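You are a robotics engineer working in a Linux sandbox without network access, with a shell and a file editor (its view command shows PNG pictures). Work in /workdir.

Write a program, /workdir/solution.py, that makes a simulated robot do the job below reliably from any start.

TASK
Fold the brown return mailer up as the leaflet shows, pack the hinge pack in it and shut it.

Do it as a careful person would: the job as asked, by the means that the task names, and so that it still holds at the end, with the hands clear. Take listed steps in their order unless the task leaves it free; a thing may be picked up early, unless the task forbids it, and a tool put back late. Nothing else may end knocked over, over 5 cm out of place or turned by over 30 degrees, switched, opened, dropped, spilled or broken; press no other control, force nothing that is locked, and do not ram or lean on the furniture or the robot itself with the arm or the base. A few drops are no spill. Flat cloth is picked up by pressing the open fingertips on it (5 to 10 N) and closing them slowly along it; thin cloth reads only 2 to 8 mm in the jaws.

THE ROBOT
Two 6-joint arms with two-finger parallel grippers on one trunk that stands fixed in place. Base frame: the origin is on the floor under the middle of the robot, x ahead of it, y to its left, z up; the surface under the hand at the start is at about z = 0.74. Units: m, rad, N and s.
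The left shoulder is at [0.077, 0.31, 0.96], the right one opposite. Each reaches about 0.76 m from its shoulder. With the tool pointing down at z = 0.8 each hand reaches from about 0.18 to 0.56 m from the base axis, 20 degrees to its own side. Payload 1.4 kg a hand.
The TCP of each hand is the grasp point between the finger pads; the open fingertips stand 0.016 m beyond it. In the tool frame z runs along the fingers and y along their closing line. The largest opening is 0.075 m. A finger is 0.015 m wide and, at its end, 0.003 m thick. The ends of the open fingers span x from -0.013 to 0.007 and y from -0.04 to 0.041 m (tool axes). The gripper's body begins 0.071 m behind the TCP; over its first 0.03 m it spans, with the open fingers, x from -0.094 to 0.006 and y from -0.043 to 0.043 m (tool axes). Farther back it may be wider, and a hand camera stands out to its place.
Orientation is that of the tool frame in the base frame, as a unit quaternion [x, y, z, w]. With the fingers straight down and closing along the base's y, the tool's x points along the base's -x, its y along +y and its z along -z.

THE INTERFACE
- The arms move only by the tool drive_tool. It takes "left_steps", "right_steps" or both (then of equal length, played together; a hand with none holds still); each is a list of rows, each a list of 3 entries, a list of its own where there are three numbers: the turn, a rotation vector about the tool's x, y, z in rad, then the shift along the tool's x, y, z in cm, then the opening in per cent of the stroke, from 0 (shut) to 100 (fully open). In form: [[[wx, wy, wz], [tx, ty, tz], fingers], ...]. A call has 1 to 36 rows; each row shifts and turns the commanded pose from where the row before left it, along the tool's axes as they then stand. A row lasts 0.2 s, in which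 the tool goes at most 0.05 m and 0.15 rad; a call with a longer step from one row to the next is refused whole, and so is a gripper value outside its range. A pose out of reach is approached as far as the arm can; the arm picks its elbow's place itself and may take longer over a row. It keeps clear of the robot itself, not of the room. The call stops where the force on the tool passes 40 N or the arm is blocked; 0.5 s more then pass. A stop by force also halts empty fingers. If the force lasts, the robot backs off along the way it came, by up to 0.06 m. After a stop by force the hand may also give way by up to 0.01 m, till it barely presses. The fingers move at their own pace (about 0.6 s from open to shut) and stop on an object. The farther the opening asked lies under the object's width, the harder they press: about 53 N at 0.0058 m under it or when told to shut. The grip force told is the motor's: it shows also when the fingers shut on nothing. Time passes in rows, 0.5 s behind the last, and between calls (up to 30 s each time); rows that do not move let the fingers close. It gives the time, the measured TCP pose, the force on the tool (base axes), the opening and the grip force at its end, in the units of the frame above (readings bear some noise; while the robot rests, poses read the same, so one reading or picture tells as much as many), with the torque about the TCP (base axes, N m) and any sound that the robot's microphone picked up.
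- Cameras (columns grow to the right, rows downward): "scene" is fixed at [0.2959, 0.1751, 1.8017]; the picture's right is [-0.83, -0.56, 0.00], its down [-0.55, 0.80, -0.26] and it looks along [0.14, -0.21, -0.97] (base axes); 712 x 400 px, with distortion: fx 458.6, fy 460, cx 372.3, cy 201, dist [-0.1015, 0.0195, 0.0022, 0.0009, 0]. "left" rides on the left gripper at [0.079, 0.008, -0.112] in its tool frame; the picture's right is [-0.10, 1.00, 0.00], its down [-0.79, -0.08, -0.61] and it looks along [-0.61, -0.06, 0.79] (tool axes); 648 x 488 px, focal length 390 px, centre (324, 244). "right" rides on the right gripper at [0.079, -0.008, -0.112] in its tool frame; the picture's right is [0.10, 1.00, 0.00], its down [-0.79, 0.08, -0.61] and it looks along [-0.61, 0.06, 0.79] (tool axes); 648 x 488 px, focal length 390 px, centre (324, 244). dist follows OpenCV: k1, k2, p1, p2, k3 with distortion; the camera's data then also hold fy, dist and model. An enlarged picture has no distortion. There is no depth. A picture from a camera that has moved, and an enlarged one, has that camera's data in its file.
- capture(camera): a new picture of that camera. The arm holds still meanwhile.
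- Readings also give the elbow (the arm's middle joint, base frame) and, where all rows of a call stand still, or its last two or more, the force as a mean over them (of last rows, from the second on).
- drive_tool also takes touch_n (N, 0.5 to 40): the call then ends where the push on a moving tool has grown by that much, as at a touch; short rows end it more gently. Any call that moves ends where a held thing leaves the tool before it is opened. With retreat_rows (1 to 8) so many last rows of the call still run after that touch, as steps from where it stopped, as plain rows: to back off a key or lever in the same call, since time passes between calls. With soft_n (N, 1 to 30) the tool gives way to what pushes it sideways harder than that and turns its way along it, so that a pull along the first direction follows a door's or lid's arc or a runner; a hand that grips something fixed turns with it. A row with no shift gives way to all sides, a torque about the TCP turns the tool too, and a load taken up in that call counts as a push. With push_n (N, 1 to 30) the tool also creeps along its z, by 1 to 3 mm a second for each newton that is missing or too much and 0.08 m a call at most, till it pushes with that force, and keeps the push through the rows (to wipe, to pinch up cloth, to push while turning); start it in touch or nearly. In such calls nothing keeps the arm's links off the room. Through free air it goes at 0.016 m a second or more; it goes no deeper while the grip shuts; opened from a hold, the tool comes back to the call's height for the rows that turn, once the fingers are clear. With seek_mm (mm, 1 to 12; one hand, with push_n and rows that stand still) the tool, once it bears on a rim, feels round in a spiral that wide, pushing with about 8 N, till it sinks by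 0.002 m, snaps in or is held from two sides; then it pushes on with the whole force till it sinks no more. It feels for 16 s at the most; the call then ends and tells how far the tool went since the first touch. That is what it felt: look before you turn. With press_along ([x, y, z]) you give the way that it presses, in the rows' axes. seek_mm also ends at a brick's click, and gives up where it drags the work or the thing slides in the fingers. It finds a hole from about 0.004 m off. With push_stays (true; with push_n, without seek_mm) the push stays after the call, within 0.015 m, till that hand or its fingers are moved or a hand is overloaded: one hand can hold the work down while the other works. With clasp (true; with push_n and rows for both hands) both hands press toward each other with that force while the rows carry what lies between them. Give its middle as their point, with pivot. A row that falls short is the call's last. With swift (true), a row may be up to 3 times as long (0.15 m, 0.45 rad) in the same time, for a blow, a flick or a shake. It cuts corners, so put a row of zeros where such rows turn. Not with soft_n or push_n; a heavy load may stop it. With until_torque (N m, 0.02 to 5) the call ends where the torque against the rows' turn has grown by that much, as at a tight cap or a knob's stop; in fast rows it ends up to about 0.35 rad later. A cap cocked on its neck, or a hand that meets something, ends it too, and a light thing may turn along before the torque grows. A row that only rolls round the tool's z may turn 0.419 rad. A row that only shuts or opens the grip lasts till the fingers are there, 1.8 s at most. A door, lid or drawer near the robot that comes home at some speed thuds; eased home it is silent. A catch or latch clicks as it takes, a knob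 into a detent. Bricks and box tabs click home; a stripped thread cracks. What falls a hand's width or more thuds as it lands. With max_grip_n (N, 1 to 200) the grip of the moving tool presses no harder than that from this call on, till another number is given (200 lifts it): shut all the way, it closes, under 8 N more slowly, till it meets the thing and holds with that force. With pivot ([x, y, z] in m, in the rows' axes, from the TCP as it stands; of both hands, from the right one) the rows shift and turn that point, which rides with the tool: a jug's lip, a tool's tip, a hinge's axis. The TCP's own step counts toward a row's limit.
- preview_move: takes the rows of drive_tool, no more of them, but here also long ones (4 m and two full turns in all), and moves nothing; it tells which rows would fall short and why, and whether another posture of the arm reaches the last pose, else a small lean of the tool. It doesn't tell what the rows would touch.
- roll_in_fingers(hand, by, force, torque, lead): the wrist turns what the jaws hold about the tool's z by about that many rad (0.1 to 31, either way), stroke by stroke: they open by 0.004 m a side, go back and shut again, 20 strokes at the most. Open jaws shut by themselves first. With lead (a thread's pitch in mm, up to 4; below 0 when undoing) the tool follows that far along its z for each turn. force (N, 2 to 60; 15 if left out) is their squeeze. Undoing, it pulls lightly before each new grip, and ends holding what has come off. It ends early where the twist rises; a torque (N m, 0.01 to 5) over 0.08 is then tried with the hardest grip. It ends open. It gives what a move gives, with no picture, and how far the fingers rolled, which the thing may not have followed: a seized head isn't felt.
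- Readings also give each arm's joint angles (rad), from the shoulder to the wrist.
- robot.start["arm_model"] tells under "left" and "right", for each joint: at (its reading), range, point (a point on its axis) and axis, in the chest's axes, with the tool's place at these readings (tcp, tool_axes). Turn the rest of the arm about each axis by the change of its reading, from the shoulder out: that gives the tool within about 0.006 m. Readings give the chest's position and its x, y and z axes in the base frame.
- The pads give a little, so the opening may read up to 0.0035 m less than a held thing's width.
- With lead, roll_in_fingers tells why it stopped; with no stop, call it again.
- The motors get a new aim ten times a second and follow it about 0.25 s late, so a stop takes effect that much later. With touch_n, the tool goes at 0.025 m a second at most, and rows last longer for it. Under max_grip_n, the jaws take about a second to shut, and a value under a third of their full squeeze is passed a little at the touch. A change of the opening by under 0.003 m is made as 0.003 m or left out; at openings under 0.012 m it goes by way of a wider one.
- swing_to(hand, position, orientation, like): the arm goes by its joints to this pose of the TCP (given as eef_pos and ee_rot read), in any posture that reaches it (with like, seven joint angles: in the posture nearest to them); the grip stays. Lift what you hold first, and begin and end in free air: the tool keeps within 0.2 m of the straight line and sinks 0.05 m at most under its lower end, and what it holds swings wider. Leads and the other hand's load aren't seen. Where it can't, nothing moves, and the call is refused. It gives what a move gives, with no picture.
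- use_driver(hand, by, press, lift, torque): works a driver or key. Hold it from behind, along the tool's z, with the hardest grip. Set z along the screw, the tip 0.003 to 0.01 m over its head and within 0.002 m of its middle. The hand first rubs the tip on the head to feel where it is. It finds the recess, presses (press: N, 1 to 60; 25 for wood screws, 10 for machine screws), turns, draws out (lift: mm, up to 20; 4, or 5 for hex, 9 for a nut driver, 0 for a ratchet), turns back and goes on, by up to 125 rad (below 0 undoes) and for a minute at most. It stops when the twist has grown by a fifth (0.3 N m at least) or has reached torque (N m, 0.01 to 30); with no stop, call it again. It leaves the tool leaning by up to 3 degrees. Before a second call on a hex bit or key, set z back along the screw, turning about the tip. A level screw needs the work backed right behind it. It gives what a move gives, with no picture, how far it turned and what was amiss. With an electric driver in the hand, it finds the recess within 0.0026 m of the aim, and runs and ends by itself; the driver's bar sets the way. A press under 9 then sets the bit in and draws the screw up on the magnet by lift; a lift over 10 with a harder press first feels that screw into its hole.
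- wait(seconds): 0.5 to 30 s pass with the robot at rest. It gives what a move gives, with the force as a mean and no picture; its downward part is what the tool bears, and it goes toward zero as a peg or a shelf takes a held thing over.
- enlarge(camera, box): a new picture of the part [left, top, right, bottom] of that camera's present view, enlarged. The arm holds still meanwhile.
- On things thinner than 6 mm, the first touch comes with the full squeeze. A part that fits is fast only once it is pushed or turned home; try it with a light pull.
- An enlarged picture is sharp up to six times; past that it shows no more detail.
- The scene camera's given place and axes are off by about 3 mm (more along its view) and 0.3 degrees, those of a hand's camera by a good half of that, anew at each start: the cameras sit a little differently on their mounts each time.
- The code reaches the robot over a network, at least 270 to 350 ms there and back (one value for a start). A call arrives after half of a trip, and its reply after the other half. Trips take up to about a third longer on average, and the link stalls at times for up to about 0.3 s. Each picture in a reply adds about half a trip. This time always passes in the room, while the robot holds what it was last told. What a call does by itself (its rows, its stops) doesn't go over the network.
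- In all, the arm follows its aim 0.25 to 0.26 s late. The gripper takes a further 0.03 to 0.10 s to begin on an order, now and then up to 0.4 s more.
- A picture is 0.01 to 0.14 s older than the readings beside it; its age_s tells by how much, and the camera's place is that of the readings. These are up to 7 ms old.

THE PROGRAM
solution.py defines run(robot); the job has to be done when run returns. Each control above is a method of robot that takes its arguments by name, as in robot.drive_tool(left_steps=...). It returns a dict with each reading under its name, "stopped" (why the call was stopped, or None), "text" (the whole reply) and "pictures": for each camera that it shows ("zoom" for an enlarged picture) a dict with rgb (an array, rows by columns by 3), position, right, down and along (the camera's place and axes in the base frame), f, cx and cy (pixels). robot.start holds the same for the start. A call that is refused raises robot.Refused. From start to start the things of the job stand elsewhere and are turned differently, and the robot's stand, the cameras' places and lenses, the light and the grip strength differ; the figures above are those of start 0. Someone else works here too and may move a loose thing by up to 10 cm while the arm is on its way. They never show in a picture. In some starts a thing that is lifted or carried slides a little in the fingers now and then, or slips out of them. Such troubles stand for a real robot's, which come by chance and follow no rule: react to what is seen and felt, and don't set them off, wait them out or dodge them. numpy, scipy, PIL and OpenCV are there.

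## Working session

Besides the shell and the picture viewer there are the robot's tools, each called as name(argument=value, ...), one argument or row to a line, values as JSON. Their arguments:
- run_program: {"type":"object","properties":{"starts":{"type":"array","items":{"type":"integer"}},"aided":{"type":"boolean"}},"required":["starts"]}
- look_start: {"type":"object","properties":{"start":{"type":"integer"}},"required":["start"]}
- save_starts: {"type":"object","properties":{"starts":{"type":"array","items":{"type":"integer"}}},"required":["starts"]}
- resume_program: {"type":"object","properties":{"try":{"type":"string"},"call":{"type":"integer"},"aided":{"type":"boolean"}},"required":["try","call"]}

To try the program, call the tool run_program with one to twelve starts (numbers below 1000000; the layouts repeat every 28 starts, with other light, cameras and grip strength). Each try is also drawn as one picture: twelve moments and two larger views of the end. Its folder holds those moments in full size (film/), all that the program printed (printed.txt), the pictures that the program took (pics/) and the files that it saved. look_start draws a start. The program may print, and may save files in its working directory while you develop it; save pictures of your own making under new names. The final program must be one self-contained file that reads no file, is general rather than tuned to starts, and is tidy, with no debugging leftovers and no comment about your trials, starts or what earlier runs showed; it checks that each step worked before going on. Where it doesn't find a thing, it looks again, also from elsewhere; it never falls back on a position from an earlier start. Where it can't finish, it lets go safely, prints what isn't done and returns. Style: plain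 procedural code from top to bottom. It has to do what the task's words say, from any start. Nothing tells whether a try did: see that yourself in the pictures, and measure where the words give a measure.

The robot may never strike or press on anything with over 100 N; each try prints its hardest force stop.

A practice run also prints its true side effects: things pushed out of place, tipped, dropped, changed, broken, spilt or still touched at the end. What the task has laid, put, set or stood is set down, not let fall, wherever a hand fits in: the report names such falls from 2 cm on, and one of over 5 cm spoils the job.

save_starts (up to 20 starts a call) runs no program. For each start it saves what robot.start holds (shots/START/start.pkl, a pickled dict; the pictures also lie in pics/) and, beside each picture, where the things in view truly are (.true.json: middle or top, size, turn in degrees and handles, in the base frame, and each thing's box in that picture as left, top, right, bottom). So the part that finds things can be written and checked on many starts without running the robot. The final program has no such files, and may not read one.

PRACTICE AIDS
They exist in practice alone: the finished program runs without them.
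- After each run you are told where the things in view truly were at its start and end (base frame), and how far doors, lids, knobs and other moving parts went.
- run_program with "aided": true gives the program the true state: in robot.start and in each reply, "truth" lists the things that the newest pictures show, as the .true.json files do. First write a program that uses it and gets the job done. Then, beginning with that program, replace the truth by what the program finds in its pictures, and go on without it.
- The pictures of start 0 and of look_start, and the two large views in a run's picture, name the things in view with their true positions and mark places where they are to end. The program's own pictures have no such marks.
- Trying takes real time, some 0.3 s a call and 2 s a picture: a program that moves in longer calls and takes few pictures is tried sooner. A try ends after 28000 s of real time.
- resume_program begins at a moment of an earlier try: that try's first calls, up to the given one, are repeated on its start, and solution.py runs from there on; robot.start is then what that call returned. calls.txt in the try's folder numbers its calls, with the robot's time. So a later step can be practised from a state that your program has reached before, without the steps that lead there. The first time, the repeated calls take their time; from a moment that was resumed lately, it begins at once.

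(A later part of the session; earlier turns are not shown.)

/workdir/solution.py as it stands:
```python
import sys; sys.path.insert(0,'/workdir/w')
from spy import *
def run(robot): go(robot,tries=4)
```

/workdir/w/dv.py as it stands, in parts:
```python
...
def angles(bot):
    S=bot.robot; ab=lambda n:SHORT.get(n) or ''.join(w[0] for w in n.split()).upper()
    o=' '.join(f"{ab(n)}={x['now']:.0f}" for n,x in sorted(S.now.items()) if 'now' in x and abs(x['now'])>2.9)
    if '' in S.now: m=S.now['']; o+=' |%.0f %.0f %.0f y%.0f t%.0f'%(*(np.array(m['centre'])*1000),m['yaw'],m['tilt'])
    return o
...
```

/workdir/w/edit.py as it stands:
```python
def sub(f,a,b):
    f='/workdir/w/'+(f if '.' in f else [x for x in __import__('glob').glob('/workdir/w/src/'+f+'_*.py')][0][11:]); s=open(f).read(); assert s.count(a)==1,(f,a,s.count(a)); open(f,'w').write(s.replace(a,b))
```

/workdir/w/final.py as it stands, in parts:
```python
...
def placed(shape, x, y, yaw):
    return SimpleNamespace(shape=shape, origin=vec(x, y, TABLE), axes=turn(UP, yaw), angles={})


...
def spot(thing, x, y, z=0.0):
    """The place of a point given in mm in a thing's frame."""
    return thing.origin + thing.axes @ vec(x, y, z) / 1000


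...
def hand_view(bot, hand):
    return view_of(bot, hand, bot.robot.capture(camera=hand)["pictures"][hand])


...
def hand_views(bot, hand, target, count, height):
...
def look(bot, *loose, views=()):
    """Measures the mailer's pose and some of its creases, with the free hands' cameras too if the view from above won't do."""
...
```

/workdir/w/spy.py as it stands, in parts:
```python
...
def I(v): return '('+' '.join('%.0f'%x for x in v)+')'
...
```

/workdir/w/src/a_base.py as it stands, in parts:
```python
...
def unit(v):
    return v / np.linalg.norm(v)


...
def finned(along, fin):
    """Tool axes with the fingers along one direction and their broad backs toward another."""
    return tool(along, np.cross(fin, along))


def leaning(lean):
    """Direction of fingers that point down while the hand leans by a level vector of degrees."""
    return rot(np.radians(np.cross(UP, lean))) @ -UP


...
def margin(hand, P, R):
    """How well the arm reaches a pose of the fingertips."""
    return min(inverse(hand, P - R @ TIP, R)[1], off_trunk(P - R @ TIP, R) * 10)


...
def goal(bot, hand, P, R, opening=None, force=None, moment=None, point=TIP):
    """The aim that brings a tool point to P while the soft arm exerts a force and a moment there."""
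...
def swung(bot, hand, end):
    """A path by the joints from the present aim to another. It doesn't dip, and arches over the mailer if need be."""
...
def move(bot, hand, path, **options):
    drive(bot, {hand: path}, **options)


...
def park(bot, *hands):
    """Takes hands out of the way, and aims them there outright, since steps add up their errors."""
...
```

run_program(
  starts=[69,56,59,61,62,65],
  aided=true,
)

```text
start 69: the program ran to its end; ended at 1209 s after 619 calls; force stops 0; side effects: none; picture: runs/082_start69/film.png
truly, at the start (base frame, m): brown return mailer middle [0.423, -0.094, 0.741], turned 122.0 degrees; hinge pack middle [0.632, 0.091, 0.753], turned -88.0 degrees; brown return mailer inside top [0.42, -0.096, 0.743], turned 122.0 degrees; brown return mailer right inner wall middle [0.329, 0.058, 0.741], turned to 0.0 degrees (shut 90.0, open 0.0); brown return mailer right wall top middle [0.344, 0.033, 0.741], turned to 0.0 degrees (shut 90.0, open 0.0); brown return mailer right outer wall middle [0.36, 0.008, 0.741], turned to -0.0 degrees (shut 90.0, open 0.0); brown return mailer lid middle [0.287, -0.178, 0.741], turned to -0.0 degrees (shut 90.0, open 0.0); brown return mailer right front ear middle [0.431, 0.044, 0.741], turned to -0.0 degrees (shut 90.0, open 0.0); brown return mailer right back ear middle [0.296, -0.04, 0.741], turned to 0.0 degrees (shut 90.0, open 0.0); brown return mailer tuck flap middle [0.223, -0.218, 0.741], turned to -0.0 degrees (shut 90.0, open 0.0); brown return mailer back wall middle [0.354, -0.137, 0.741], turned to -0.0 degrees (shut 90.0, open 0.0); brown return mailer right lid wing middle [0.233, -0.093, 0.741], turned to 0.0 degrees (shut 90.0, open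 0.0); brown return mailer left lid wing middle [0.34, -0.265, 0.741], turned to 0.0 degrees (shut 90.0, open 0.0); brown return mailer left back ear middle [0.415, -0.232, 0.741], turned to 0.0 degrees (shut 90.0, open 0.0); brown return mailer left outer wall middle [0.486, -0.196, 0.741], turned to -0.0 degrees (shut 90.0, open 0.0); brown return mailer front wall middle [0.491, -0.052, 0.741], turned to 0.0 degrees (shut 90.0, open 0.0)
truly, at the end (base frame, m): brown return mailer middle [0.427, -0.002, 0.741], turned -148.0 degrees; hinge pack middle [0.441, -0.024, 0.756], turned -148.0 degrees; brown return mailer inside top [0.429, -0.005, 0.743], turned -148.0 degrees; brown return mailer right wall top middle [0.35, -0.049, 0.795], turned to 80.1 degrees (shut 90.0, open 0.0); brown return mailer right outer wall middle [0.347, -0.051, 0.768], turned to 89.6 degrees (shut 90.0, open 0.0); brown return mailer right inner wall middle [0.353, -0.047, 0.77], turned to 99.0 degrees (shut 90.0, open 0.0); brown return mailer right lid wing middle [0.357, -0.045, 0.773], turned to 88.8 degrees (shut 90.0, open 0.0); brown return mailer front wall middle [0.398, 0.044, 0.768], turned to 89.2 degrees (shut 90.0, open 0.0); brown return mailer tuck flap middle [0.4, 0.042, 0.767], turned to 88.3 degrees (shut 90.0, open 0.0); brown return mailer back wall middle [0.455, -0.047, 0.768], turned to 91.3 degrees (shut 90.0, open 0.0); brown return mailer lid middle [0.427, -0.002, 0.792], turned to 91.2 degrees (shut 90.0, open 0.0); brown return mailer left wall top middle [0.504, 0.045, 0.795], turned to 81.0 degrees (shut 90.0, open 0.0); brown return mailer left lid wing middle [0.497, 0.041, 0.773], turned to 88.8 degrees (shut 90.0, open 0.0)
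truly, parts that move: brown return mailer right inner wall turns from 90 (shut) to 0 (open) degrees: 0 at the start, -0.1 to 102.8 on the way, 99 at the end; brown return mailer right wall top turns from 90 (shut) to 0 (open) degrees: 0 at the start, -0.1 to 99.2 on the way, 80.1 at the end; brown return mailer right outer wall turns from 90 (shut) to 0 (open) degrees: -0 at the start, -0 to 90.6 on the way, 89.6 at the end; brown return mailer lid turns from 90 (shut) to 0 (open) degrees: -0 at the start, -1.4 to 91.2 on the way, 91.2 at the end; brown return mailer right front ear turns from 90 (shut) to 0 (open) degrees: -0 at the start, -0 to 169.6 on the way, 89.5 at the end; brown return mailer right back ear turns from 90 (shut) to 0 (open) degrees: 0 at the start, -27.8 to 156 on the way, 89.5 at the end; brown return mailer tuck flap turns from 90 (shut) to 0 (open) degrees: -0 at the start, -4.3 to 115.9 on the way, 88.3 at the end; brown return mailer back wall turns from 90 (shut) to 0 (open) degrees: -0 at the start, -0 to 147.8 on the way, 91.3 at the end
DONE

start 56: the program ran to its end; ended at 1426 s after 712 calls; force stops 0; side effects: none; picture: runs/082_start56/film.png
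truly, at the start (base frame, m): brown return mailer middle [0.395, -0.1, 0.741], turned -95.0 degrees; hinge pack middle [0.508, 0.188, 0.753], turned -88.0 degrees; brown return mailer inside top [0.399, -0.101, 0.743], turned -95.0 degrees; brown return mailer right front ear middle [0.307, -0.207, 0.741], turned to -0.0 degrees (shut 90.0, open 0.0); brown return mailer front wall middle [0.315, -0.094, 0.741], turned to -0.0 degrees (shut 90.0, open 0.0); brown return mailer right outer wall middle [0.385, -0.22, 0.741], turned to -0.0 degrees (shut 90.0, open 0.0); brown return mailer right wall top middle [0.383, -0.25, 0.741], turned to 0.0 degrees (shut 90.0, open 0.0); brown return mailer right inner wall middle [0.381, -0.279, 0.741], turned to 0.0 degrees (shut 90.0, open 0.0); brown return mailer right back ear middle [0.465, -0.22, 0.741], turned to 0.0 degrees (shut 90.0, open 0.0); brown return mailer left front ear middle [0.325, 0.019, 0.741], turned to -0.0 degrees (shut 90.0, open 0.0); brown return mailer back wall middle [0.475, -0.107, 0.741], turned to -0.0 degrees (shut 90.0, open 0.0); brown return mailer left outer wall middle [0.404, 0.019, 0.741], turned to -0.0 degrees (shut 90.0, open 0.0); brown return mailer left wall top middle [0.406, 0.049, 0.741], turned to 0.0 degrees (shut 90.0, open 0.0); brown return mailer right lid wing middle [0.547, -0.214, 0.741], turned to 0.0 degrees (shut 90.0, open 0.0); brown return mailer left back ear middle [0.483, 0.007, 0.741], turned to 0.0 degrees (shut 90.0, open 0.0); brown return mailer lid middle [0.554, -0.113, 0.741], turned to -0.0 degrees (shut 90.0, open 0.0)
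truly, at the end (base frame, m): brown return mailer middle [0.431, -0.003, 0.741], turned -150.0 degrees; hinge pack middle [0.445, -0.025, 0.756], turned -150.0 degrees; brown return mailer inside top [0.433, -0.007, 0.743], turned -150.0 degrees; brown return mailer right wall top middle [0.353, -0.048, 0.795], turned to 81.8 degrees (shut 90.0, open 0.0); brown return mailer right outer wall middle [0.35, -0.05, 0.768], turned to 89.5 degrees (shut 90.0, open 0.0); brown return mailer right inner wall middle [0.356, -0.046, 0.769], turned to 97.3 degrees (shut 90.0, open 0.0); brown return mailer right lid wing middle [0.36, -0.045, 0.773], turned to 88.8 degrees (shut 90.0, open 0.0); seat cover middle [0.562, -0.669, 0.798], its own corners [[0.432, -0.786, 0.799], [0.68, -0.791, 0.799], [0.687, -0.559, 0.799], [0.439, -0.554, 0.799]], 100% lying open; stool seat board middle [0.56, -0.67, 0.789], turned 0.0 degrees; brown return mailer front wall middle [0.404, 0.044, 0.768], turned to 89.4 degrees (shut 90.0, open 0.0); brown return mailer tuck flap middle [0.405, 0.041, 0.767], turned to 88.0 degrees (shut 90.0, open 0.0); brown return mailer back wall middle [0.458, -0.05, 0.768], turned to 91.1 degrees (shut 90.0, open 0.0); brown return mailer lid middle [0.431, -0.004, 0.792], turned to 91.5 degrees (shut 90.0, open 0.0); brown return mailer left wall top middle [0.509, 0.042, 0.795], turned to 80.9 degrees (shut 90.0, open 0.0); brown return mailer left lid wing middle [0.503, 0.037, 0.773], turned to 88.8 degrees (shut 90.0, open 0.0)
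truly, parts that move: brown return mailer right front ear turns from 90 (shut) to 0 (open) degrees: -0 at the start, -0 to 169.5 on the way, 89.5 at the end; brown return mailer front wall turns from 90 (shut) to 0 (open) degrees: -0 at the start, -0.1 to 115 on the way, 89.4 at the end; brown return mailer right outer wall turns from 90 (shut) to 0 (open) degrees: -0 at the start, -0 to 90.5 on the way, 89.5 at the end; brown return mailer right wall top turns from 90 (shut) to 0 (open) degrees: 0 at the start, 0 to 99.4 on the way, 81.8 at the end; brown return mailer right inner wall turns from 90 (shut) to 0 (open) degrees: 0 at the start, 0 to 108.5 on the way, 97.3 at the end; brown return mailer right back ear turns from 90 (shut) to 0 (open) degrees: 0 at the start, -15.4 to 157.1 on the way, 89.5 at the end; brown return mailer left front ear turns from 90 (shut) to 0 (open) degrees: -0 at the start, -0 to 167.9 on the way, 89.5 at the end; brown return mailer back wall turns from 90 (shut) to 0 (open) degrees: -0 at the start, -0 to 143.4 on the way, 91.1 at the end
TROUBLE 9 the lid doesn't stay shut
TROUBLE 9 the lid doesn't stay shut
TROUBLE 9 the lid doesn't stay shut
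TROUBLE 9 the lid doesn't stay shut

start 59: the program ran to its end; ended at 1186 s after 583 calls; force stops 0; side effects: none; picture: runs/082_start59/film.png
truly, at the start (base frame, m): brown return mailer middle [0.402, -0.065, 0.741], turned -105.0 degrees; hinge pack middle [0.549, 0.185, 0.753], turned -89.0 degrees; brown return mailer inside top [0.406, -0.066, 0.743], turned -105.0 degrees; brown return mailer right wall top middle [0.363, -0.209, 0.741], turned to 0.0 degrees (shut 90.0, open 0.0); brown return mailer right outer wall middle [0.371, -0.181, 0.741], turned to -0.0 degrees (shut 90.0, open 0.0); brown return mailer right inner wall middle [0.356, -0.238, 0.741], turned to 0.0 degrees (shut 90.0, open 0.0); brown return mailer right front ear middle [0.297, -0.154, 0.741], turned to -0.0 degrees (shut 90.0, open 0.0); brown return mailer right back ear middle [0.449, -0.195, 0.741], turned to 0.0 degrees (shut 90.0, open 0.0); brown return mailer front wall middle [0.325, -0.044, 0.741], turned to 0.0 degrees (shut 90.0, open 0.0); brown return mailer back wall middle [0.48, -0.086, 0.741], turned to -0.0 degrees (shut 90.0, open 0.0); brown return mailer right lid wing middle [0.531, -0.204, 0.741], turned to 0.0 degrees (shut 90.0, open 0.0); brown return mailer lid middle [0.556, -0.106, 0.741], turned to -0.0 degrees (shut 90.0, open 0.0); brown return mailer left outer wall middle [0.434, 0.051, 0.741], turned to -0.0 degrees (shut 90.0, open 0.0); brown return mailer left front ear middle [0.356, 0.065, 0.741], turned to -0.0 degrees (shut 90.0, open 0.0); brown return mailer left back ear middle [0.508, 0.024, 0.741], turned to 0.0 degrees (shut 90.0, open 0.0); brown return mailer tuck flap middle [0.629, -0.126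, 0.741], turned to -0.0 degrees (shut 90.0, open 0.0)
truly, at the end (base frame, m): brown return mailer middle [0.436, 0.005, 0.741], turned -150.0 degrees; hinge pack middle [0.45, -0.017, 0.756], turned -150.0 degrees; brown return mailer inside top [0.438, 0.001, 0.743], turned -150.0 degrees; brown return mailer right wall top middle [0.358, -0.04, 0.795], turned to 77.7 degrees (shut 90.0, open 0.0); brown return mailer right outer wall middle [0.355, -0.042, 0.768], turned to 89.6 degrees (shut 90.0, open 0.0); brown return mailer right inner wall middle [0.361, -0.038, 0.77], turned to 101.3 degrees (shut 90.0, open 0.0); brown return mailer right lid wing middle [0.364, -0.036, 0.773], turned to 88.8 degrees (shut 90.0, open 0.0); brown return mailer front wall middle [0.409, 0.052, 0.768], turned to 89.2 degrees (shut 90.0, open 0.0); brown return mailer tuck flap middle [0.41, 0.049, 0.767], turned to 88.3 degrees (shut 90.0, open 0.0); brown return mailer back wall middle [0.462, -0.042, 0.768], turned to 91.3 degrees (shut 90.0, open 0.0); brown return mailer left wall top middle [0.514, 0.049, 0.795], turned to 80.0 degrees (shut 90.0, open 0.0); seat cover middle [0.612, -0.669, 0.798], its own corners [[0.482, -0.786, 0.799], [0.73, -0.791, 0.799], [0.737, -0.559, 0.799], [0.489, -0.554, 0.799]], 100% lying open; stool seat board middle [0.61, -0.67, 0.789], turned 0.0 degrees; brown return mailer left lid wing middle [0.508, 0.045, 0.773], turned to 88.8 degrees (shut 90.0, open 0.0); brown return mailer lid middle [0.436, 0.004, 0.792], turned to 91.3 degrees (shut 90.0, open 0.0); brown return mailer left inner wall middle [0.511, 0.048, 0.77], turned to 99.1 degrees (shut 90.0, open 0.0)
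truly, parts that move: brown return mailer right wall top turns from 90 (shut) to 0 (open) degrees: 0 at the start, 0 to 99.3 on the way, 77.7 at the end; brown return mailer right outer wall turns from 90 (shut) to 0 (open) degrees: -0 at the start, -0 to 90.6 on the way, 89.6 at the end; brown return mailer right inner wall turns from 90 (shut) to 0 (open) degrees: 0 at the start, 0 to 106.1 on the way, 101.3 at the end; brown return mailer right front ear turns from 90 (shut) to 0 (open) degrees: -0 at the start, -0 to 171 on the way, 89.5 at the end; brown return mailer right back ear turns from 90 (shut) to 0 (open) degrees: 0 at the start, -17.5 to 160.5 on the way, 89.5 at the end; brown return mailer front wall turns from 90 (shut) to 0 (open) degrees: 0 at the start, 0 to 113.8 on the way, 89.2 at the end; brown return mailer back wall turns from 90 (shut) to 0 (open) degrees: -0 at the start, -0 to 144 on the way, 91.3 at the end; brown return mailer right lid wing turns from 90 (shut) to 0 (open) degrees: 0 at the start, -0.8 to 142.4 on the way, 88.8 at the end
DONE

start 61: the program ran to its end; ended at 1383 s after 698 calls; force stops 0; side effects: none; picture: runs/082_start61/film.png
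truly, at the start (base frame, m): brown return mailer middle [0.461, 0.019, 0.741], turned -110.0 degrees; hinge pack middle [0.605, 0.215, 0.753], turned -90.0 degrees; brown return mailer inside top [0.465, 0.018, 0.743], turned -110.0 degrees; brown return mailer right front ear middle [0.348, -0.061, 0.741], turned to -0.0 degrees (shut 90.0, open 0.0); brown return mailer right inner wall middle [0.401, -0.149, 0.741], turned to 0.0 degrees (shut 90.0, open 0.0); brown return mailer right wall top middle [0.411, -0.122, 0.741], turned to 0.0 degrees (shut 90.0, open 0.0); brown return mailer right outer wall middle [0.421, -0.094, 0.741], turned to -0.0 degrees (shut 90.0, open 0.0); brown return mailer front wall middle [0.386, 0.046, 0.741], turned to 0.0 degrees (shut 90.0, open 0.0); brown return mailer right back ear middle [0.497, -0.114, 0.741], turned to 0.0 degrees (shut 90.0, open 0.0); brown return mailer back wall middle [0.537, -0.008, 0.741], turned to -0.0 degrees (shut 90.0, open 0.0); brown return mailer right lid wing middle [0.578, -0.13, 0.741], turned to 0.0 degrees (shut 90.0, open 0.0); brown return mailer left front ear middle [0.425, 0.153, 0.741], turned to -0.0 degrees (shut 90.0, open 0.0); brown return mailer lid middle [0.611, -0.034, 0.741], turned to -0.0 degrees (shut 90.0, open 0.0); brown return mailer left outer wall middle [0.501, 0.132, 0.741], turned to -0.0 degrees (shut 90.0, open 0.0); brown return mailer left back ear middle [0.574, 0.099, 0.741], turned to 0.0 degrees (shut 90.0, open 0.0); brown return mailer left wall top middle [0.511, 0.16, 0.741], turned to 0.0 degrees (shut 90.0, open 0.0)
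truly, at the end (base frame, m): brown return mailer middle [0.438, 0.003, 0.741], turned -149.0 degrees; hinge pack middle [0.444, -0.023, 0.756], turned -149.0 degrees; brown return mailer inside top [0.441, 0.0, 0.743], turned -149.0 degrees; brown return mailer right wall top middle [0.361, -0.043, 0.795], turned to 80.0 degrees (shut 90.0, open 0.0); brown return mailer right outer wall middle [0.358, -0.045, 0.768], turned to 89.6 degrees (shut 90.0, open 0.0); brown return mailer right inner wall middle [0.364, -0.041, 0.77], turned to 99.1 degrees (shut 90.0, open 0.0); brown return mailer right lid wing middle [0.368, -0.04, 0.773], turned to 88.8 degrees (shut 90.0, open 0.0); brown return mailer front wall middle [0.411, 0.05, 0.768], turned to 89.4 degrees (shut 90.0, open 0.0); brown return mailer tuck flap middle [0.412, 0.047, 0.767], turned to 88.0 degrees (shut 90.0, open 0.0); brown return mailer left front ear middle [0.5, 0.076, 0.767], turned to 89.5 degrees (shut 90.0, open 0.0); brown return mailer back wall middle [0.466, -0.043, 0.768], turned to 91.0 degrees (shut 90.0, open 0.0); brown return mailer left wall top middle [0.516, 0.049, 0.795], turned to 81.1 degrees (shut 90.0, open 0.0); brown return mailer left lid wing middle [0.509, 0.045, 0.773], turned to 88.8 degrees (shut 90.0, open 0.0); brown return mailer lid middle [0.439, 0.002, 0.792], turned to 91.5 degrees (shut 90.0, open 0.0); brown return mailer left inner wall middle [0.513, 0.047, 0.77], turned to 98.1 degrees (shut 90.0, open 0.0); brown return mailer left outer wall middle [0.519, 0.051, 0.768], turned to 89.5 degrees (shut 90.0, open 0.0)
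truly, parts that move: brown return mailer right front ear turns from 90 (shut) to 0 (open) degrees: -0 at the start, -0 to 166.1 on the way, 89.5 at the end; brown return mailer right inner wall turns from 90 (shut) to 0 (open) degrees: 0 at the start, 0 to 102.8 on the way, 99.1 at the end; brown return mailer right wall top turns from 90 (shut) to 0 (open) degrees: 0 at the start, -0.1 to 99.2 on the way, 80 at the end; brown return mailer right outer wall turns from 90 (shut) to 0 (open) degrees: -0 at the start, -0 to 90.6 on the way, 89.6 at the end; brown return mailer front wall turns from 90 (shut) to 0 (open) degrees: 0 at the start, -0.1 to 114.2 on the way, 89.4 at the end; brown return mailer right back ear turns from 90 (shut) to 0 (open) degrees: 0 at the start, -19.4 to 157.8 on the way, 89.5 at the end; brown return mailer back wall turns from 90 (shut) to 0 (open) degrees: -0 at the start, -0 to 144.7 on the way, 91 at the end; brown return mailer right lid wing turns from 90 (shut) to 0 (open) degrees: 0 at the start, -1.4 to 142.4 on the way, 88.8 at the end
TROUBLE 9 the lid doesn't stay shut
TROUBLE 9 the lid doesn't stay shut
TROUBLE 9 the lid doesn't stay shut
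DONE

start 62: the program ran to its end; ended at 1174 s after 570 calls; force stops 0; side effects: none; picture: runs/082_start62/film.png
truly, at the start (base frame, m): brown return mailer middle [0.4, -0.064, 0.741], turned 28.0 degrees; hinge pack middle [0.582, 0.238, 0.753], turned -89.0 degrees; brown return mailer inside top [0.398, -0.061, 0.743], turned 28.0 degrees; brown return mailer left outer wall middle [0.294, -0.12, 0.741], turned to -0.0 degrees (shut 90.0, open 0.0); brown return mailer left wall top middle [0.267, -0.134, 0.741], turned to 0.0 degrees (shut 90.0, open 0.0); brown return mailer left back ear middle [0.263, -0.047, 0.741], turned to 0.0 degrees (shut 90.0, open 0.0); brown return mailer left inner wall middle [0.241, -0.147, 0.741], turned to 0.0 degrees (shut 90.0, open 0.0); brown return mailer left front ear middle [0.336, -0.187, 0.741], turned to -0.0 degrees (shut 90.0, open 0.0); brown return mailer back wall middle [0.362, 0.007, 0.741], turned to -0.0 degrees (shut 90.0, open 0.0); brown return mailer front wall middle [0.437, -0.135, 0.741], turned to 0.0 degrees (shut 90.0, open 0.0); brown return mailer left lid wing middle [0.236, 0.031, 0.741], turned to 0.0 degrees (shut 90.0, open 0.0); brown return mailer lid middle [0.326, 0.077, 0.741], turned to -0.0 degrees (shut 90.0, open 0.0); brown return mailer right outer wall middle [0.506, -0.008, 0.741], turned to -0.0 degrees (shut 90.0, open 0.0); brown return mailer right back ear middle [0.463, 0.059, 0.741], turned to 0.0 degrees (shut 90.0, open 0.0); brown return mailer right front ear middle [0.537, -0.082, 0.741], turned to -0.0 degrees (shut 90.0, open 0.0); brown return mailer right wall top middle [0.532, 0.005, 0.741], turned to 0.0 degrees (shut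 90.0, open 0.0)
truly, at the end (base frame, m): brown return mailer middle [0.435, -0.007, 0.741], turned -149.0 degrees; hinge pack middle [0.45, -0.028, 0.756], turned -149.0 degrees; brown return mailer inside top [0.437, -0.011, 0.743], turned -149.0 degrees; brown return mailer right wall top middle [0.358, -0.054, 0.795], turned to 80.9 degrees (shut 90.0, open 0.0); brown return mailer right outer wall middle [0.355, -0.055, 0.768], turned to 89.5 degrees (shut 90.0, open 0.0); brown return mailer right inner wall middle [0.361, -0.052, 0.77], turned to 98.3 degrees (shut 90.0, open 0.0); brown return mailer right lid wing middle [0.364, -0.05, 0.773], turned to 88.8 degrees (shut 90.0, open 0.0); seat cover middle [0.612, -0.619, 0.798], its own corners [[0.482, -0.736, 0.799], [0.73, -0.741, 0.799], [0.737, -0.509, 0.799], [0.489, -0.504, 0.799]], 100% lying open; brown return mailer front wall middle [0.407, 0.039, 0.768], turned to 89.1 degrees (shut 90.0, open 0.0); stool seat board middle [0.61, -0.62, 0.789], turned 0.0 degrees; brown return mailer tuck flap middle [0.408, 0.037, 0.767], turned to 88.3 degrees (shut 90.0, open 0.0); brown return mailer back wall middle [0.463, -0.053, 0.768], turned to 91.3 degrees (shut 90.0, open 0.0); brown return mailer left wall top middle [0.512, 0.039, 0.795], turned to 79.6 degrees (shut 90.0, open 0.0); brown return mailer lid middle [0.435, -0.007, 0.792], turned to 91.2 degrees (shut 90.0, open 0.0); brown return mailer left lid wing middle [0.506, 0.035, 0.773], turned to 88.8 degrees (shut 90.0, open 0.0); brown return mailer left inner wall middle [0.509, 0.037, 0.77], turned to 99.5 degrees (shut 90.0, open 0.0)
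truly, parts that move: brown return mailer left outer wall turns from 90 (shut) to 0 (open) degrees: -0 at the start, -0 to 90.5 on the way, 89.6 at the end; brown return mailer left wall top turns from 90 (shut) to 0 (open) degrees: 0 at the start, -0.1 to 91 on the way, 79.6 at the end; brown return mailer left back ear turns from 90 (shut) to 0 (open) degrees: 0 at the start, -16.5 to 146.1 on the way, 89.5 at the end; brown return mailer left inner wall turns from 90 (shut) to 0 (open) degrees: 0 at the start, 0 to 104.9 on the way, 99.5 at the end; brown return mailer left front ear turns from 90 (shut) to 0 (open) degrees: -0 at the start, -0 to 166.5 on the way, 89.5 at the end; brown return mailer back wall turns from 90 (shut) to 0 (open) degrees: -0 at the start, -0 to 143.7 on the way, 91.3 at the end; brown return mailer front wall turns from 90 (shut) to 0 (open) degrees: 0 at the start, -0.1 to 114.1 on the way, 89.1 at the end; brown return mailer left lid wing turns from 90 (shut) to 0 (open) degrees: 0 at the start, 0 to 143.2 on the way, 88.8 at the end
DONE

start 65: the program ran to its end; ended at 1248 s after 626 calls; force stops 0; side effects: none; picture: runs/082_start65/film.png
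truly, at the start (base frame, m): brown return mailer middle [0.427, 0.002, 0.741], turned -150.0 degrees; hinge pack middle [0.609, 0.237, 0.753], turned -89.0 degrees; brown return mailer inside top [0.429, -0.002, 0.743], turned -150.0 degrees; brown return mailer right wall top middle [0.297, -0.074, 0.741], turned to 0.0 degrees (shut 90.0, open 0.0); brown return mailer right inner wall middle [0.272, -0.088, 0.741], turned to 0.0 degrees (shut 90.0, open 0.0); brown return mailer right back ear middle [0.368, -0.124, 0.741], turned to 0.0 degrees (shut 90.0, open 0.0); brown return mailer right outer wall middle [0.323, -0.059, 0.741], turned to -0.0 degrees (shut 90.0, open 0.0); brown return mailer right lid wing middle [0.42, -0.188, 0.741], turned to 0.0 degrees (shut 90.0, open 0.0); brown return mailer right front ear middle [0.289, 0.013, 0.741], turned to -0.0 degrees (shut 90.0, open 0.0); brown return mailer back wall middle [0.467, -0.068, 0.741], turned to -0.0 degrees (shut 90.0, open 0.0); brown return mailer lid middle [0.507, -0.136, 0.741], turned to -0.0 degrees (shut 90.0, open 0.0); brown return mailer front wall middle [0.387, 0.071, 0.741], turned to 0.0 degrees (shut 90.0, open 0.0); brown return mailer tuck flap middle [0.544, -0.201, 0.741], turned to -0.0 degrees (shut 90.0, open 0.0); brown return mailer left back ear middle [0.565, -0.01, 0.741], turned to 0.0 degrees (shut 90.0, open 0.0); brown return mailer left outer wall middle [0.531, 0.062, 0.741], turned to -0.0 degrees (shut 90.0, open 0.0); brown return mailer left lid wing middle [0.595, -0.087, 0.741], turned to 0.0 degrees (shut 90.0, open 0.0)
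truly, at the end (base frame, m): brown return mailer middle [0.433, -0.003, 0.741], turned -149.0 degrees; hinge pack middle [0.447, -0.025, 0.756], turned -149.0 degrees; brown return mailer inside top [0.435, -0.007, 0.743], turned -149.0 degrees; brown return mailer right wall top middle [0.356, -0.05, 0.795], turned to 79.4 degrees (shut 90.0, open 0.0); brown return mailer right outer wall middle [0.353, -0.052, 0.768], turned to 89.6 degrees (shut 90.0, open 0.0); brown return mailer right inner wall middle [0.359, -0.048, 0.77], turned to 99.7 degrees (shut 90.0, open 0.0); brown return mailer right lid wing middle [0.363, -0.046, 0.773], turned to 88.8 degrees (shut 90.0, open 0.0); brown return mailer front wall middle [0.405, 0.043, 0.768], turned to 89.1 degrees (shut 90.0, open 0.0); brown return mailer tuck flap middle [0.406, 0.041, 0.767], turned to 88.4 degrees (shut 90.0, open 0.0); brown return mailer back wall middle [0.461, -0.049, 0.768], turned to 91.4 degrees (shut 90.0, open 0.0); brown return mailer left wall top middle [0.51, 0.044, 0.795], turned to 79.5 degrees (shut 90.0, open 0.0); brown return mailer lid middle [0.433, -0.003, 0.792], turned to 91.1 degrees (shut 90.0, open 0.0); brown return mailer left lid wing middle [0.504, 0.04, 0.773], turned to 88.8 degrees (shut 90.0, open 0.0); brown return mailer left inner wall middle [0.507, 0.042, 0.77], turned to 99.6 degrees (shut 90.0, open 0.0); brown return mailer left outer wall middle [0.513, 0.045, 0.768], turned to 89.6 degrees (shut 90.0, open 0.0); seat cover middle [0.662, -0.619, 0.798], its own corners [[0.532, -0.736, 0.799], [0.78, -0.741, 0.799], [0.787, -0.509, 0.799], [0.539, -0.504, 0.799]], 100% lying open
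truly, parts that move: brown return mailer right wall top turns from 90 (shut) to 0 (open) degrees: 0 at the start, 0 to 99.4 on the way, 79.4 at the end; brown return mailer right inner wall turns from 90 (shut) to 0 (open) degrees: 0 at the start, 0 to 105.3 on the way, 99.7 at the end; brown return mailer right back ear turns from 90 (shut) to 0 (open) degrees: 0 at the start, -16.3 to 156.9 on the way, 89.5 at the end; brown return mailer right outer wall turns from 90 (shut) to 0 (open) degrees: -0 at the start, -0 to 90.5 on the way, 89.6 at the end; brown return mailer right lid wing turns from 90 (shut) to 0 (open) degrees: 0 at the start, -1.4 to 140.8 on the way, 88.8 at the end; brown return mailer right front ear turns from 90 (shut) to 0 (open) degrees: -0 at the start, -0 to 162.7 on the way, 89.5 at the end; brown return mailer back wall turns from 90 (shut) to 0 (open) degrees: -0 at the start, -0 to 143.6 on the way, 91.4 at the end; brown return mailer lid turns from 90 (shut) to 0 (open) degrees: -0 at the start, -1.6 to 91.1 on the way, 91.1 at the end
TROUBLE 7 the wing doesn't stay bent
TROUBLE 9 the lid doesn't stay shut
DONE
```

```bash
cd /workdir; w/T "082*" 150 | grep -v 'lid doesn'; for r in 56 61 65; do awk '/STEP 7/,0' runs/082_start$r/log.txt | grep -E 'SEEN.*(flap|wing)=' | sed -E 's/ (L|R)(BE|FE|IW|OW|WT)=[0-9]+//g; s/ +SEEN at//' | cut -c1-140; echo; done; grep -h STRAY runs/082*/log.txt | awk '{m=0; for(i=5;i<=NF;i++){v=$i+0; if(v>m)m=v}; print NF-1, m}' | sort -n | awk '{a[$1]=a[$1]" "$2} END{for(k in a)print k":"a[k]}'
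```

```text
# 082_start56 0@0 1@39 2@131 3@206 4@297 5@379 6@408 7@447 8@485 9@517 
# 082_start59 0@0 1@39 2@122 3@214 4@305 5@383 6@413 7@454 8@493 9@525 
[559] trace<shut_lid l(1 -35 73) f(-1 4 -3) c3 g28 r(-0 58 45) f(3 -2 1) c2 g0 B=91 F=90 Lid=70 Flap=112 |437 3 741 y-150 t0 !! stopped in row 1 (left
== DONE
# 082_start61 0@0 1@38 2@125 3@193 4@293 5@373 6@400 7@438 8@476 9@501 
[361] trace<roll_side l(-97 -8 16) f(-0 1 -13) c0 g8 r(78 -6 16) f(-1 2 -4) c2 g24 F=89 |417 -1 741 y-91 t0 !! stopped in row 1 (right hand): the held
== DONE
# 082_start62 0@0 1@39 2@133 3@199 4@291 5@372 6@410 7@447 8@488 9@512 
== DONE
# 082_start65 0@0 1@39 2@106 3@173 4@267 5@347 6@376 7@417 8@493 9@517 
T: the wing doesn't stay bent @ fold_wing
== DONE
# 082_start69 0@0 1@38 2@131 3@246 4@342 5@434 6@462 7@500 8@538 9@562 
[422] trace<roll_side l(-93 -7 15) f(0 0 -12) c1 g8 r(80 -6 15) f(1 -0 -5) c1 g25 F=89 |410 3 742 y-90 t0 !! stopped in row 1 (right hand): the held t
== DONE
 412 4 y-89 err -1.5 -0.5 y0.9 sh0.94 n266 lid=1 left wing=87 // LLW=86 RLW=82 
 426 -7 y-150 err -1.7 1.2 y0.6 sh0.99 n132 lid=24 flap=55 // B=91 F=91 Lid=22 RLW=82 Flap=54 
 429 -6 y-151 err 0.6 1.8 y0.1 sh0.98 n495 lid=65 flap=98 // B=91 F=89 Lid=91 RLW=89 Flap=88 
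 428 -7 y-150 err -1.1 0.9 y0.3 sh1.00 n153 lid=62 flap=99 // B=91 F=89 Lid=91 RLW=89 Flap=88 
 430 -6 y-151 err 1.3 1.4 y0.1 sh0.98 n513 lid=68 flap=98 // B=91 F=89 Lid=91 RLW=89 Flap=88 
 428 -7 y-150 err -1.1 0.7 y0.3 sh1.00 n155 lid=63 flap=99 // B=91 F=89 Lid=91 RLW=89 Flap=88 
 430 -6 y-151 err 1.3 1.7 y0.1 sh0.98 n507 lid=66 flap=99 // B=91 F=89 Lid=91 RLW=89 Flap=88 
 428 -7 y-150 err -1.1 0.7 y0.2 sh1.00 n152 lid=63 flap=100 // B=91 F=89 Lid=91 RLW=89 Flap=88 
 430 -7 y-151 err 1.3 1.2 y0.1 sh0.98 n488 lid=66 flap=98 // B=91 F=89 Lid=92 RLW=89 Flap=88 

 417 -2 y-92 err 0.8 0.9 y1.8 sh1.01 n282 lid=1 left wing=82 // LLW=85 RLW=84 
 434 -2 y-148 err -1.3 2.2 y0.0 sh0.97 n157 lid=13 flap=42 // B=91 F=91 LLW=85 Lid=21 RLW=84 Flap=56 
 435 1 y-149 err 1.7 1.8 y0.1 sh0.99 n501 lid=71 flap=93 // B=91 F=89 LLW=89 Lid=91 RLW=89 Flap=88 
 434 1 y-149 err 0.5 2.0 y0.1 sh1.00 n172 lid=62 flap=92 // B=91 F=89 LLW=89 Lid=91 RLW=89 Flap=88 
 435 1 y-149 err 1.4 2.3 y0.0 sh0.99 n509 lid=71 flap=93 // B=91 F=89 LLW=89 Lid=92 RLW=89 Flap=88 
 434 1 y-149 err 0.0 2.3 y0.1 sh1.00 n164 lid=63 flap=92 // B=91 F=89 LLW=89 Lid=92 RLW=89 Flap=88 
 435 1 y-149 err 1.0 1.7 y-0.0 sh0.98 n508 lid=72 flap=93 // B=91 F=89 LLW=89 RLW=89 Flap=88 
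 433 1 y-149 err -0.3 1.4 y0.1 sh1.00 n169 lid=58 flap=89 // B=91 F=89 LLW=89 RLW=89 Flap=88 
 435 2 y-149 err 2.1 2.0 y0.0 sh1.00 n506 lid=80 flap=98 // B=91 F=89 LLW=89 Lid=92 RLW=89 Flap=88 

 417 -3 y-89 err 0.5 -0.6 y0.6 sh1.00 n297 lid=1 left wing=63 // F=90 LLW=85 RLW=83 
 417 -3 y-89 err 0.8 -0.9 y0.4 sh1.01 n303 lid=2 left wing=80 // LLW=86 RLW=83 
 428 -2 y-149 err 0.3 0.5 y-0.2 sh1.00 n166 lid=39 flap=55 // B=91 F=91 LLW=86 Lid=22 RLW=83 Flap=54 
 428 -2 y-148 err 1.4 0.8 y0.7 sh0.99 n444 lid=19 flap=72 // B=90 F=91 LLW=86 Lid=18 RLW=83 Flap=67 
 426 -2 y-149 err 0.2 0.3 y0.2 sh1.00 n159 lid=19 flap=64 // B=90 F=91 LLW=86 Lid=18 RLW=83 Flap=67 
 429 -2 y-149 err 1.4 1.0 y0.1 sh0.98 n527 lid=80 flap=85 // B=91 F=89 LLW=89 Lid=91 RLW=89 Flap=88 

14: 10 10 10 10 10 10 10 10 10 11 11 11 11 11 11 11 11 11 12 12 12 12 13 9
16: 6 6 7 7 7 7 7 7
17: 12 13 13 13 13 13 13 14 14 14 14 15 15 7
21: 5 5 5 6 6 6 6 6 6 7 7 7
27: 5 5 5 5 6 6
34: 28
38: 10 8
39: 8 9
41: 7
42: 9
```

```bash
cd /workdir/w; python3 - <<'E'
from edit import sub
sub('c','''def discover(''','''def slant_view(bot, hand, place, way):
    """A picture that looks down at a slant, from the side of a place that lies toward a direction."""
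    move(bot, hand, swung(bot, hand, goal(bot, hand, place, finned(leaning(10 * way), -way), STROKE)))
    view = hand_view(bot, hand)
    park(bot, hand)
    return view


def discover(''')
sub('f','''    ey = box.axes[:, 1]
    move(bot, "left", swung(bot, "left", goal(bot, "left", spot(box, 0, -60, 190), finned(leaning(-10 * ey), ey), STROKE)))
    view = hand_view(bot, "left")
    park(bot, "left")
''','''    view = slant_view(bot, "left", spot(box, 0, -60, 190), -box.axes[:, 1])
''')
sub('f','box.angles[wing] = 55','box.angles[wing] = 72')
sub('f','.angles[wing] < 68','.angles[wing] < 66')
sub('f','''    box = look(bot, "lid", "flap")
''','''    box = look(bot, "lid", "flap", views=[slant_view(bot, "left", spot(bot.box, 0, -120, 200), -bot.box.axes[:, 1])])
''')
sub('f','''    box.angles.update(lid=55, flap=90)
    if look(bot, "lid", "flap", views=hand_views(bot, "right", spot(box, 0, 0, 70), 2, 0.24)).angles["lid"] < 74:
''','''    box.angles.update(lid=70, flap=90)
    if look(bot, "lid", "flap", views=[slant_view(bot, "right", spot(box, 50, 100, 190), unit(ey + 0.5 * ex))]).angles["lid"] < 82:
''')
E
./mk; grep -h STRAY ../runs/082_start6[12]/log.txt | awk 'NF==15' | head -4; cat > t6.py <<'E'
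from off import *
for x,y,yaw in ((.423,0,-150),(.44,.015,-145),(.41,-.01,-155)):
    b=placed(MAILER,x,y,yaw); ex,ey,_=b.axes.T
    for h,P,w in (('left',spot(b,0,-120,200),-ey),('right',spot(b,50,100,190),unit(ey+.5*ex))):
        R=finned(leaning(10*w),-w); print(h,'%.2f'%margin(h,P,R),I(b.axes.T@(P+R@(CAMERA-TIP)-b.origin)*1000),end='; ')
E
python3 t6.py; grep 'STEP 9' ../runs/082_start65/log.txt; ./sol "'082_start65',9,tries=2"
```

```text
  STRAY (6 3 5 3 5 3 3 7 8 11 10 8 5 3)
  STRAY (1 1 4 4 7 5 2 3 7 9 10 10 6 2)
  STRAY (3 2 2 2 4 2 2 7 11 9 8 7 5 4)
  STRAY (2 4 5 3 5 3 3 3 5 7 9 10 6 5)
left 0.40 (-0 -220 312); right 0.25 (95 189 302); left 0.40 (-0 -220 312); right 0.13 (95 189 302); left 0.39 (-0 -220 312); right 0.32 (95 189 302); == STEP 9 shut the lid after call 517
```

resume_program(
  try="082_start65",
  call=517,
  aided=true,
)

```text
start 65: the program ran to its end; ended at 1164 s after 57 calls; force stops 0; side effects: none; picture: runs/083_start65/film.png
truly, at the start (base frame, m): brown return mailer middle [0.427, 0.002, 0.741], turned -150.0 degrees; hinge pack middle [0.609, 0.237, 0.753], turned -89.0 degrees; brown return mailer inside top [0.429, -0.002, 0.743], turned -150.0 degrees; brown return mailer right wall top middle [0.297, -0.074, 0.741], turned to 0.0 degrees (shut 90.0, open 0.0); brown return mailer right inner wall middle [0.272, -0.088, 0.741], turned to 0.0 degrees (shut 90.0, open 0.0); brown return mailer right back ear middle [0.368, -0.124, 0.741], turned to 0.0 degrees (shut 90.0, open 0.0); brown return mailer right outer wall middle [0.323, -0.059, 0.741], turned to -0.0 degrees (shut 90.0, open 0.0); brown return mailer right lid wing middle [0.42, -0.188, 0.741], turned to 0.0 degrees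 (shut 90.0, open 0.0); brown return mailer right front ear middle [0.289, 0.013, 0.741], turned to -0.0 degrees (shut 90.0, open 0.0); brown return mailer back wall middle [0.467, -0.068, 0.741], turned to -0.0 degrees (shut 90.0, open 0.0); brown return mailer lid middle [0.507, -0.136, 0.741], turned to -0.0 degrees (shut 90.0, open 0.0); brown return mailer front wall middle [0.387, 0.071, 0.741], turned to 0.0 degrees (shut 90.0, open 0.0); brown return mailer tuck flap middle [0.544, -0.201, 0.741], turned to -0.0 degrees (shut 90.0, open 0.0); brown return mailer left back ear middle [0.565, -0.01, 0.741], turned to 0.0 degrees (shut 90.0, open 0.0); brown return mailer left outer wall middle [0.531, 0.062, 0.741], turned to -0.0 degrees (shut 90.0, open 0.0); brown return mailer left lid wing middle [0.595, -0.087, 0.741], turned to 0.0 degrees (shut 90.0, open 0.0)
truly, at the end (base frame, m): brown return mailer middle [0.434, -0.003, 0.741], turned -149.0 degrees; hinge pack middle [0.447, -0.025, 0.756], turned -149.0 degrees; brown return mailer inside top [0.436, -0.007, 0.743], turned -149.0 degrees; brown return mailer right wall top middle [0.356, -0.049, 0.795], turned to 79.4 degrees (shut 90.0, open 0.0); brown return mailer right outer wall middle [0.353, -0.051, 0.768], turned to 89.6 degrees (shut 90.0, open 0.0); brown return mailer right inner wall middle [0.359, -0.047, 0.77], turned to 99.7 degrees (shut 90.0, open 0.0); brown return mailer right lid wing middle [0.363, -0.045, 0.773], turned to 88.8 degrees (shut 90.0, open 0.0); brown return mailer front wall middle [0.406, 0.044, 0.768], turned to 89.1 degrees (shut 90.0, open 0.0); brown return mailer tuck flap middle [0.407, 0.041, 0.767], turned to 88.3 degrees (shut 90.0, open 0.0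); brown return mailer back wall middle [0.461, -0.049, 0.768], turned to 91.3 degrees (shut 90.0, open 0.0); brown return mailer left wall top middle [0.511, 0.043, 0.795], turned to 79.5 degrees (shut 90.0, open 0.0); brown return mailer lid middle [0.434, -0.003, 0.792], turned to 91.2 degrees (shut 90.0, open 0.0); brown return mailer left lid wing middle [0.505, 0.039, 0.773], turned to 88.8 degrees (shut 90.0, open 0.0); brown return mailer left inner wall middle [0.508, 0.041, 0.77], turned to 99.6 degrees (shut 90.0, open 0.0); brown return mailer left outer wall middle [0.514, 0.045, 0.768], turned to 89.6 degrees (shut 90.0, open 0.0); seat cover middle [0.662, -0.619, 0.798], its own corners [[0.532, -0.736, 0.799], [0.78, -0.741, 0.799], [0.787, -0.509, 0.799], [0.539, -0.504, 0.799]], 100% lying open
truly, parts that move: brown return mailer right wall top turns from 90 (shut) to 0 (open) degrees: 0 at the start, 0 to 99.4 on the way, 79.4 at the end; brown return mailer right inner wall turns from 90 (shut) to 0 (open) degrees: 0 at the start, 0 to 105.3 on the way, 99.7 at the end; brown return mailer right back ear turns from 90 (shut) to 0 (open) degrees: 0 at the start, -16.3 to 156.9 on the way, 89.5 at the end; brown return mailer right outer wall turns from 90 (shut) to 0 (open) degrees: -0 at the start, -0 to 90.5 on the way, 89.6 at the end; brown return mailer right lid wing turns from 90 (shut) to 0 (open) degrees: 0 at the start, -1.4 to 140.8 on the way, 88.8 at the end; brown return mailer right front ear turns from 90 (shut) to 0 (open) degrees: -0 at the start, -0 to 162.7 on the way, 89.5 at the end; brown return mailer back wall turns from 90 (shut) to 0 (open) degrees: -0 at the start, -0 to 143.6 on the way, 91.3 at the end; brown return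 mailer lid turns from 90 (shut) to 0 (open) degrees: -0 at the start, -1.6 to 91.2 on the way, 91.2 at the end
DONE
```

```bash
cd /workdir; grep -E 'SEEN' runs/083_start65/log.txt | sed -E 's/ (L|R)(BE|FE|IW|OW|WT)=[0-9]+//g; s/ +SEEN at//' | cut -c1-140; python3 -c "
import cv2,glob,numpy as np
a=[cv2.imread(f) for f in sorted(glob.glob('runs/083_start65/fit_*.jpg'))]
w=max(x.shape[1] for x in a); cv2.imwrite('w/a.jpg',cv2.resize(np.vstack([np.pad(x,((0,0),(0,w-x.shape[1]),(0,0))) for x in a]),None,fx=.7,fy=.7))"
```

```text
 427 -2 y-149 err 0.0 0.1 y-0.0 sh0.99 n324 lid=25 flap=48 // B=91 F=91 LLW=86 Lid=22 RLW=83 Flap=54 
 428 -2 y-149 err 0.2 1.8 y-0.0 sh0.97 n364 lid=88 flap=86 // B=91 F=89 LLW=89 Lid=91 RLW=89 Flap=88 
```

View /workdir/w/a.jpg

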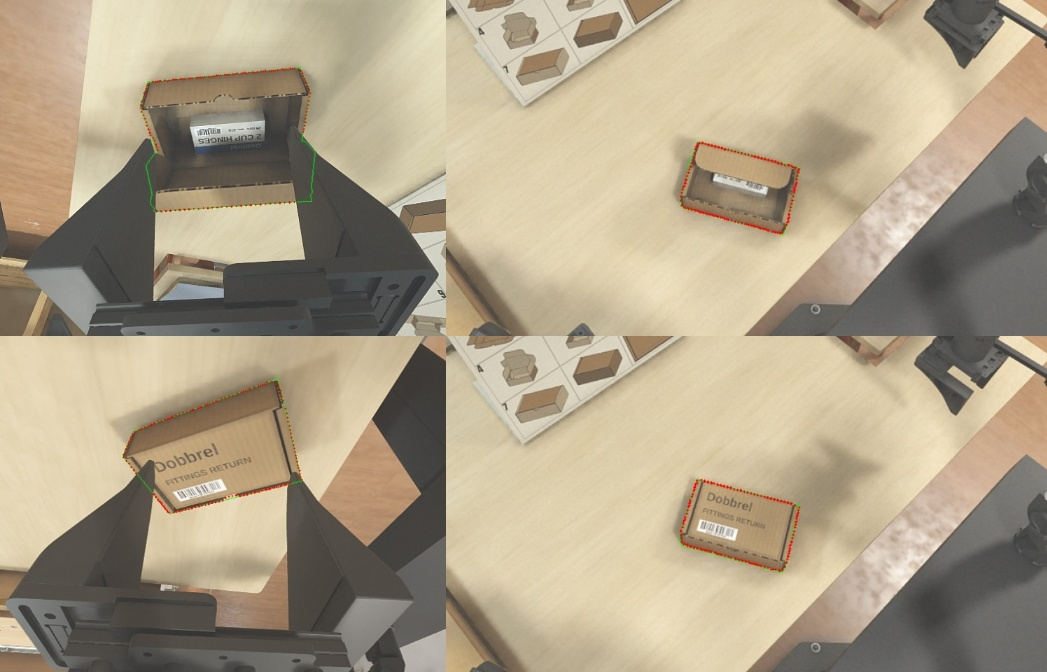

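```bash
cd /workdir; w/mk; cp w/final.py solution.py; python3 -c "print(1003%28)"
```

```text
23
```

run_program(
  starts=[1003],
)

```text
start 1003: the program ran to its end; ended at 1076 s after 553 calls; force stops 0; side effects: none; picture: runs/084_start1003/film.png
truly, at the start (base frame, m): brown return mailer middle [0.395, -0.161, 0.741], turned -165.0 degrees; hinge pack middle [0.568, 0.124, 0.753], turned -89.0 degrees; brown return mailer inside top [0.396, -0.165, 0.743], turned -165.0 degrees; brown return mailer right back ear middle [0.307, -0.268, 0.741], turned to 0.0 degrees (shut 90.0, open 0.0); brown return mailer right outer wall middle [0.28, -0.193, 0.741], turned to -0.0 degrees (shut 90.0, open 0.0); brown return mailer right wall top middle [0.251, -0.201, 0.741], turned to 0.0 degrees (shut 90.0, open 0.0); brown return mailer right inner wall middle [0.223, -0.209, 0.741], turned to 0.0 degrees (shut 90.0, open 0.0); brown return mailer right lid wing middle [0.34, -0.343, 0.741], turned to 0.0 degrees (shut 90.0, open 0.0); brown return mailer back wall middle [0.417, -0.239, 0.741], turned to -0.0 degrees (shut 90.0, open 0.0); brown return mailer right front ear middle [0.265, -0.115, 0.741], turned to -0.0 degrees (shut 90.0, open 0.0); brown return mailer lid middle [0.438, -0.315, 0.741], turned to -0.0 degrees (shut 90.0, open 0.0); brown return mailer front wall middle [0.374, -0.084, 0.741], turned to 0.0 degrees (shut 90.0, open 0.0); brown return mailer tuck flap middle [0.458, -0.388, 0.741], turned to -0.0 degrees (shut 90.0, open 0.0); brown return mailer left back ear middle [0.526, -0.207, 0.741], turned to 0.0 degrees (shut 90.0, open 0.0); brown return mailer left lid wing middle [0.536, -0.289,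 0.741], turned to 0.0 degrees (shut 90.0, open 0.0); brown return mailer left outer wall middle [0.511, -0.129, 0.741], turned to -0.0 degrees (shut 90.0, open 0.0)
truly, at the end (base frame, m): brown return mailer middle [0.43, -0.002, 0.741], turned -149.0 degrees; hinge pack middle [0.442, -0.025, 0.756], turned -149.0 degrees; brown return mailer inside top [0.432, -0.005, 0.743], turned -149.0 degrees; brown return mailer right wall top middle [0.353, -0.047, 0.795], turned to 79.9 degrees (shut 90.0, open 0.0); brown return mailer right outer wall middle [0.35, -0.049, 0.768], turned to 89.6 degrees (shut 90.0, open 0.0); brown return mailer right inner wall middle [0.356, -0.045, 0.77], turned to 99.2 degrees (shut 90.0, open 0.0); brown return mailer right lid wing middle [0.359, -0.044, 0.773], turned to 88.8 degrees (shut 90.0, open 0.0); brown return mailer front wall middle [0.403, 0.045, 0.768], turned to 89.1 degrees (shut 90.0, open 0.0); brown return mailer tuck flap middle [0.404, 0.043, 0.767], turned to 88.3 degrees (shut 90.0, open 0.0); brown return mailer back wall middle [0.457, -0.048, 0.768], turned to 91.3 degrees (shut 90.0, open 0.0); brown return mailer left wall top middle [0.508, 0.044, 0.795], turned to 80.5 degrees (shut 90.0, open 0.0); brown return mailer lid middle [0.431, -0.002, 0.792], turned to 91.2 degrees (shut 90.0, open 0.0); brown return mailer left lid wing middle [0.501, 0.04, 0.773], turned to 88.8 degrees (shut 90.0, open 0.0); brown return mailer left inner wall middle [0.505, 0.042, 0.77], turned to 98.6 degrees (shut 90.0, open 0.0); brown return mailer left outer wall middle [0.511, 0.046, 0.768], turned to 89.5 degrees (shut 90.0, open 0.0)
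truly, parts that move: brown return mailer right back ear turns from 90 (shut) to 0 (open) degrees: 0 at the start, -15.3 to 154.3 on the way, 89.5 at the end; brown return mailer right outer wall turns from 90 (shut) to 0 (open) degrees: -0 at the start, -0 to 90.5 on the way, 89.6 at the end; brown return mailer right wall top turns from 90 (shut) to 0 (open) degrees: 0 at the start, 0 to 99.2 on the way, 79.9 at the end; brown return mailer right inner wall turns from 90 (shut) to 0 (open) degrees: 0 at the start, 0 to 104.8 on the way, 99.2 at the end; brown return mailer right lid wing turns from 90 (shut) to 0 (open) degrees: 0 at the start, 0 to 141.4 on the way, 88.8 at the end; brown return mailer back wall turns from 90 (shut) to 0 (open) degrees: -0 at the start, -0 to 143.4 on the way, 91.3 at the end; brown return mailer right front ear turns from 90 (shut) to 0 (open) degrees: -0 at the start, -0 to 169.2 on the way, 89.5 at the end; brown return mailer lid turns from 90 (shut) to 0 (open) degrees: -0 at the start, -1.6 to 91.2 on the way, 91.2 at the end
The mailer is folded, packed and shut.
```

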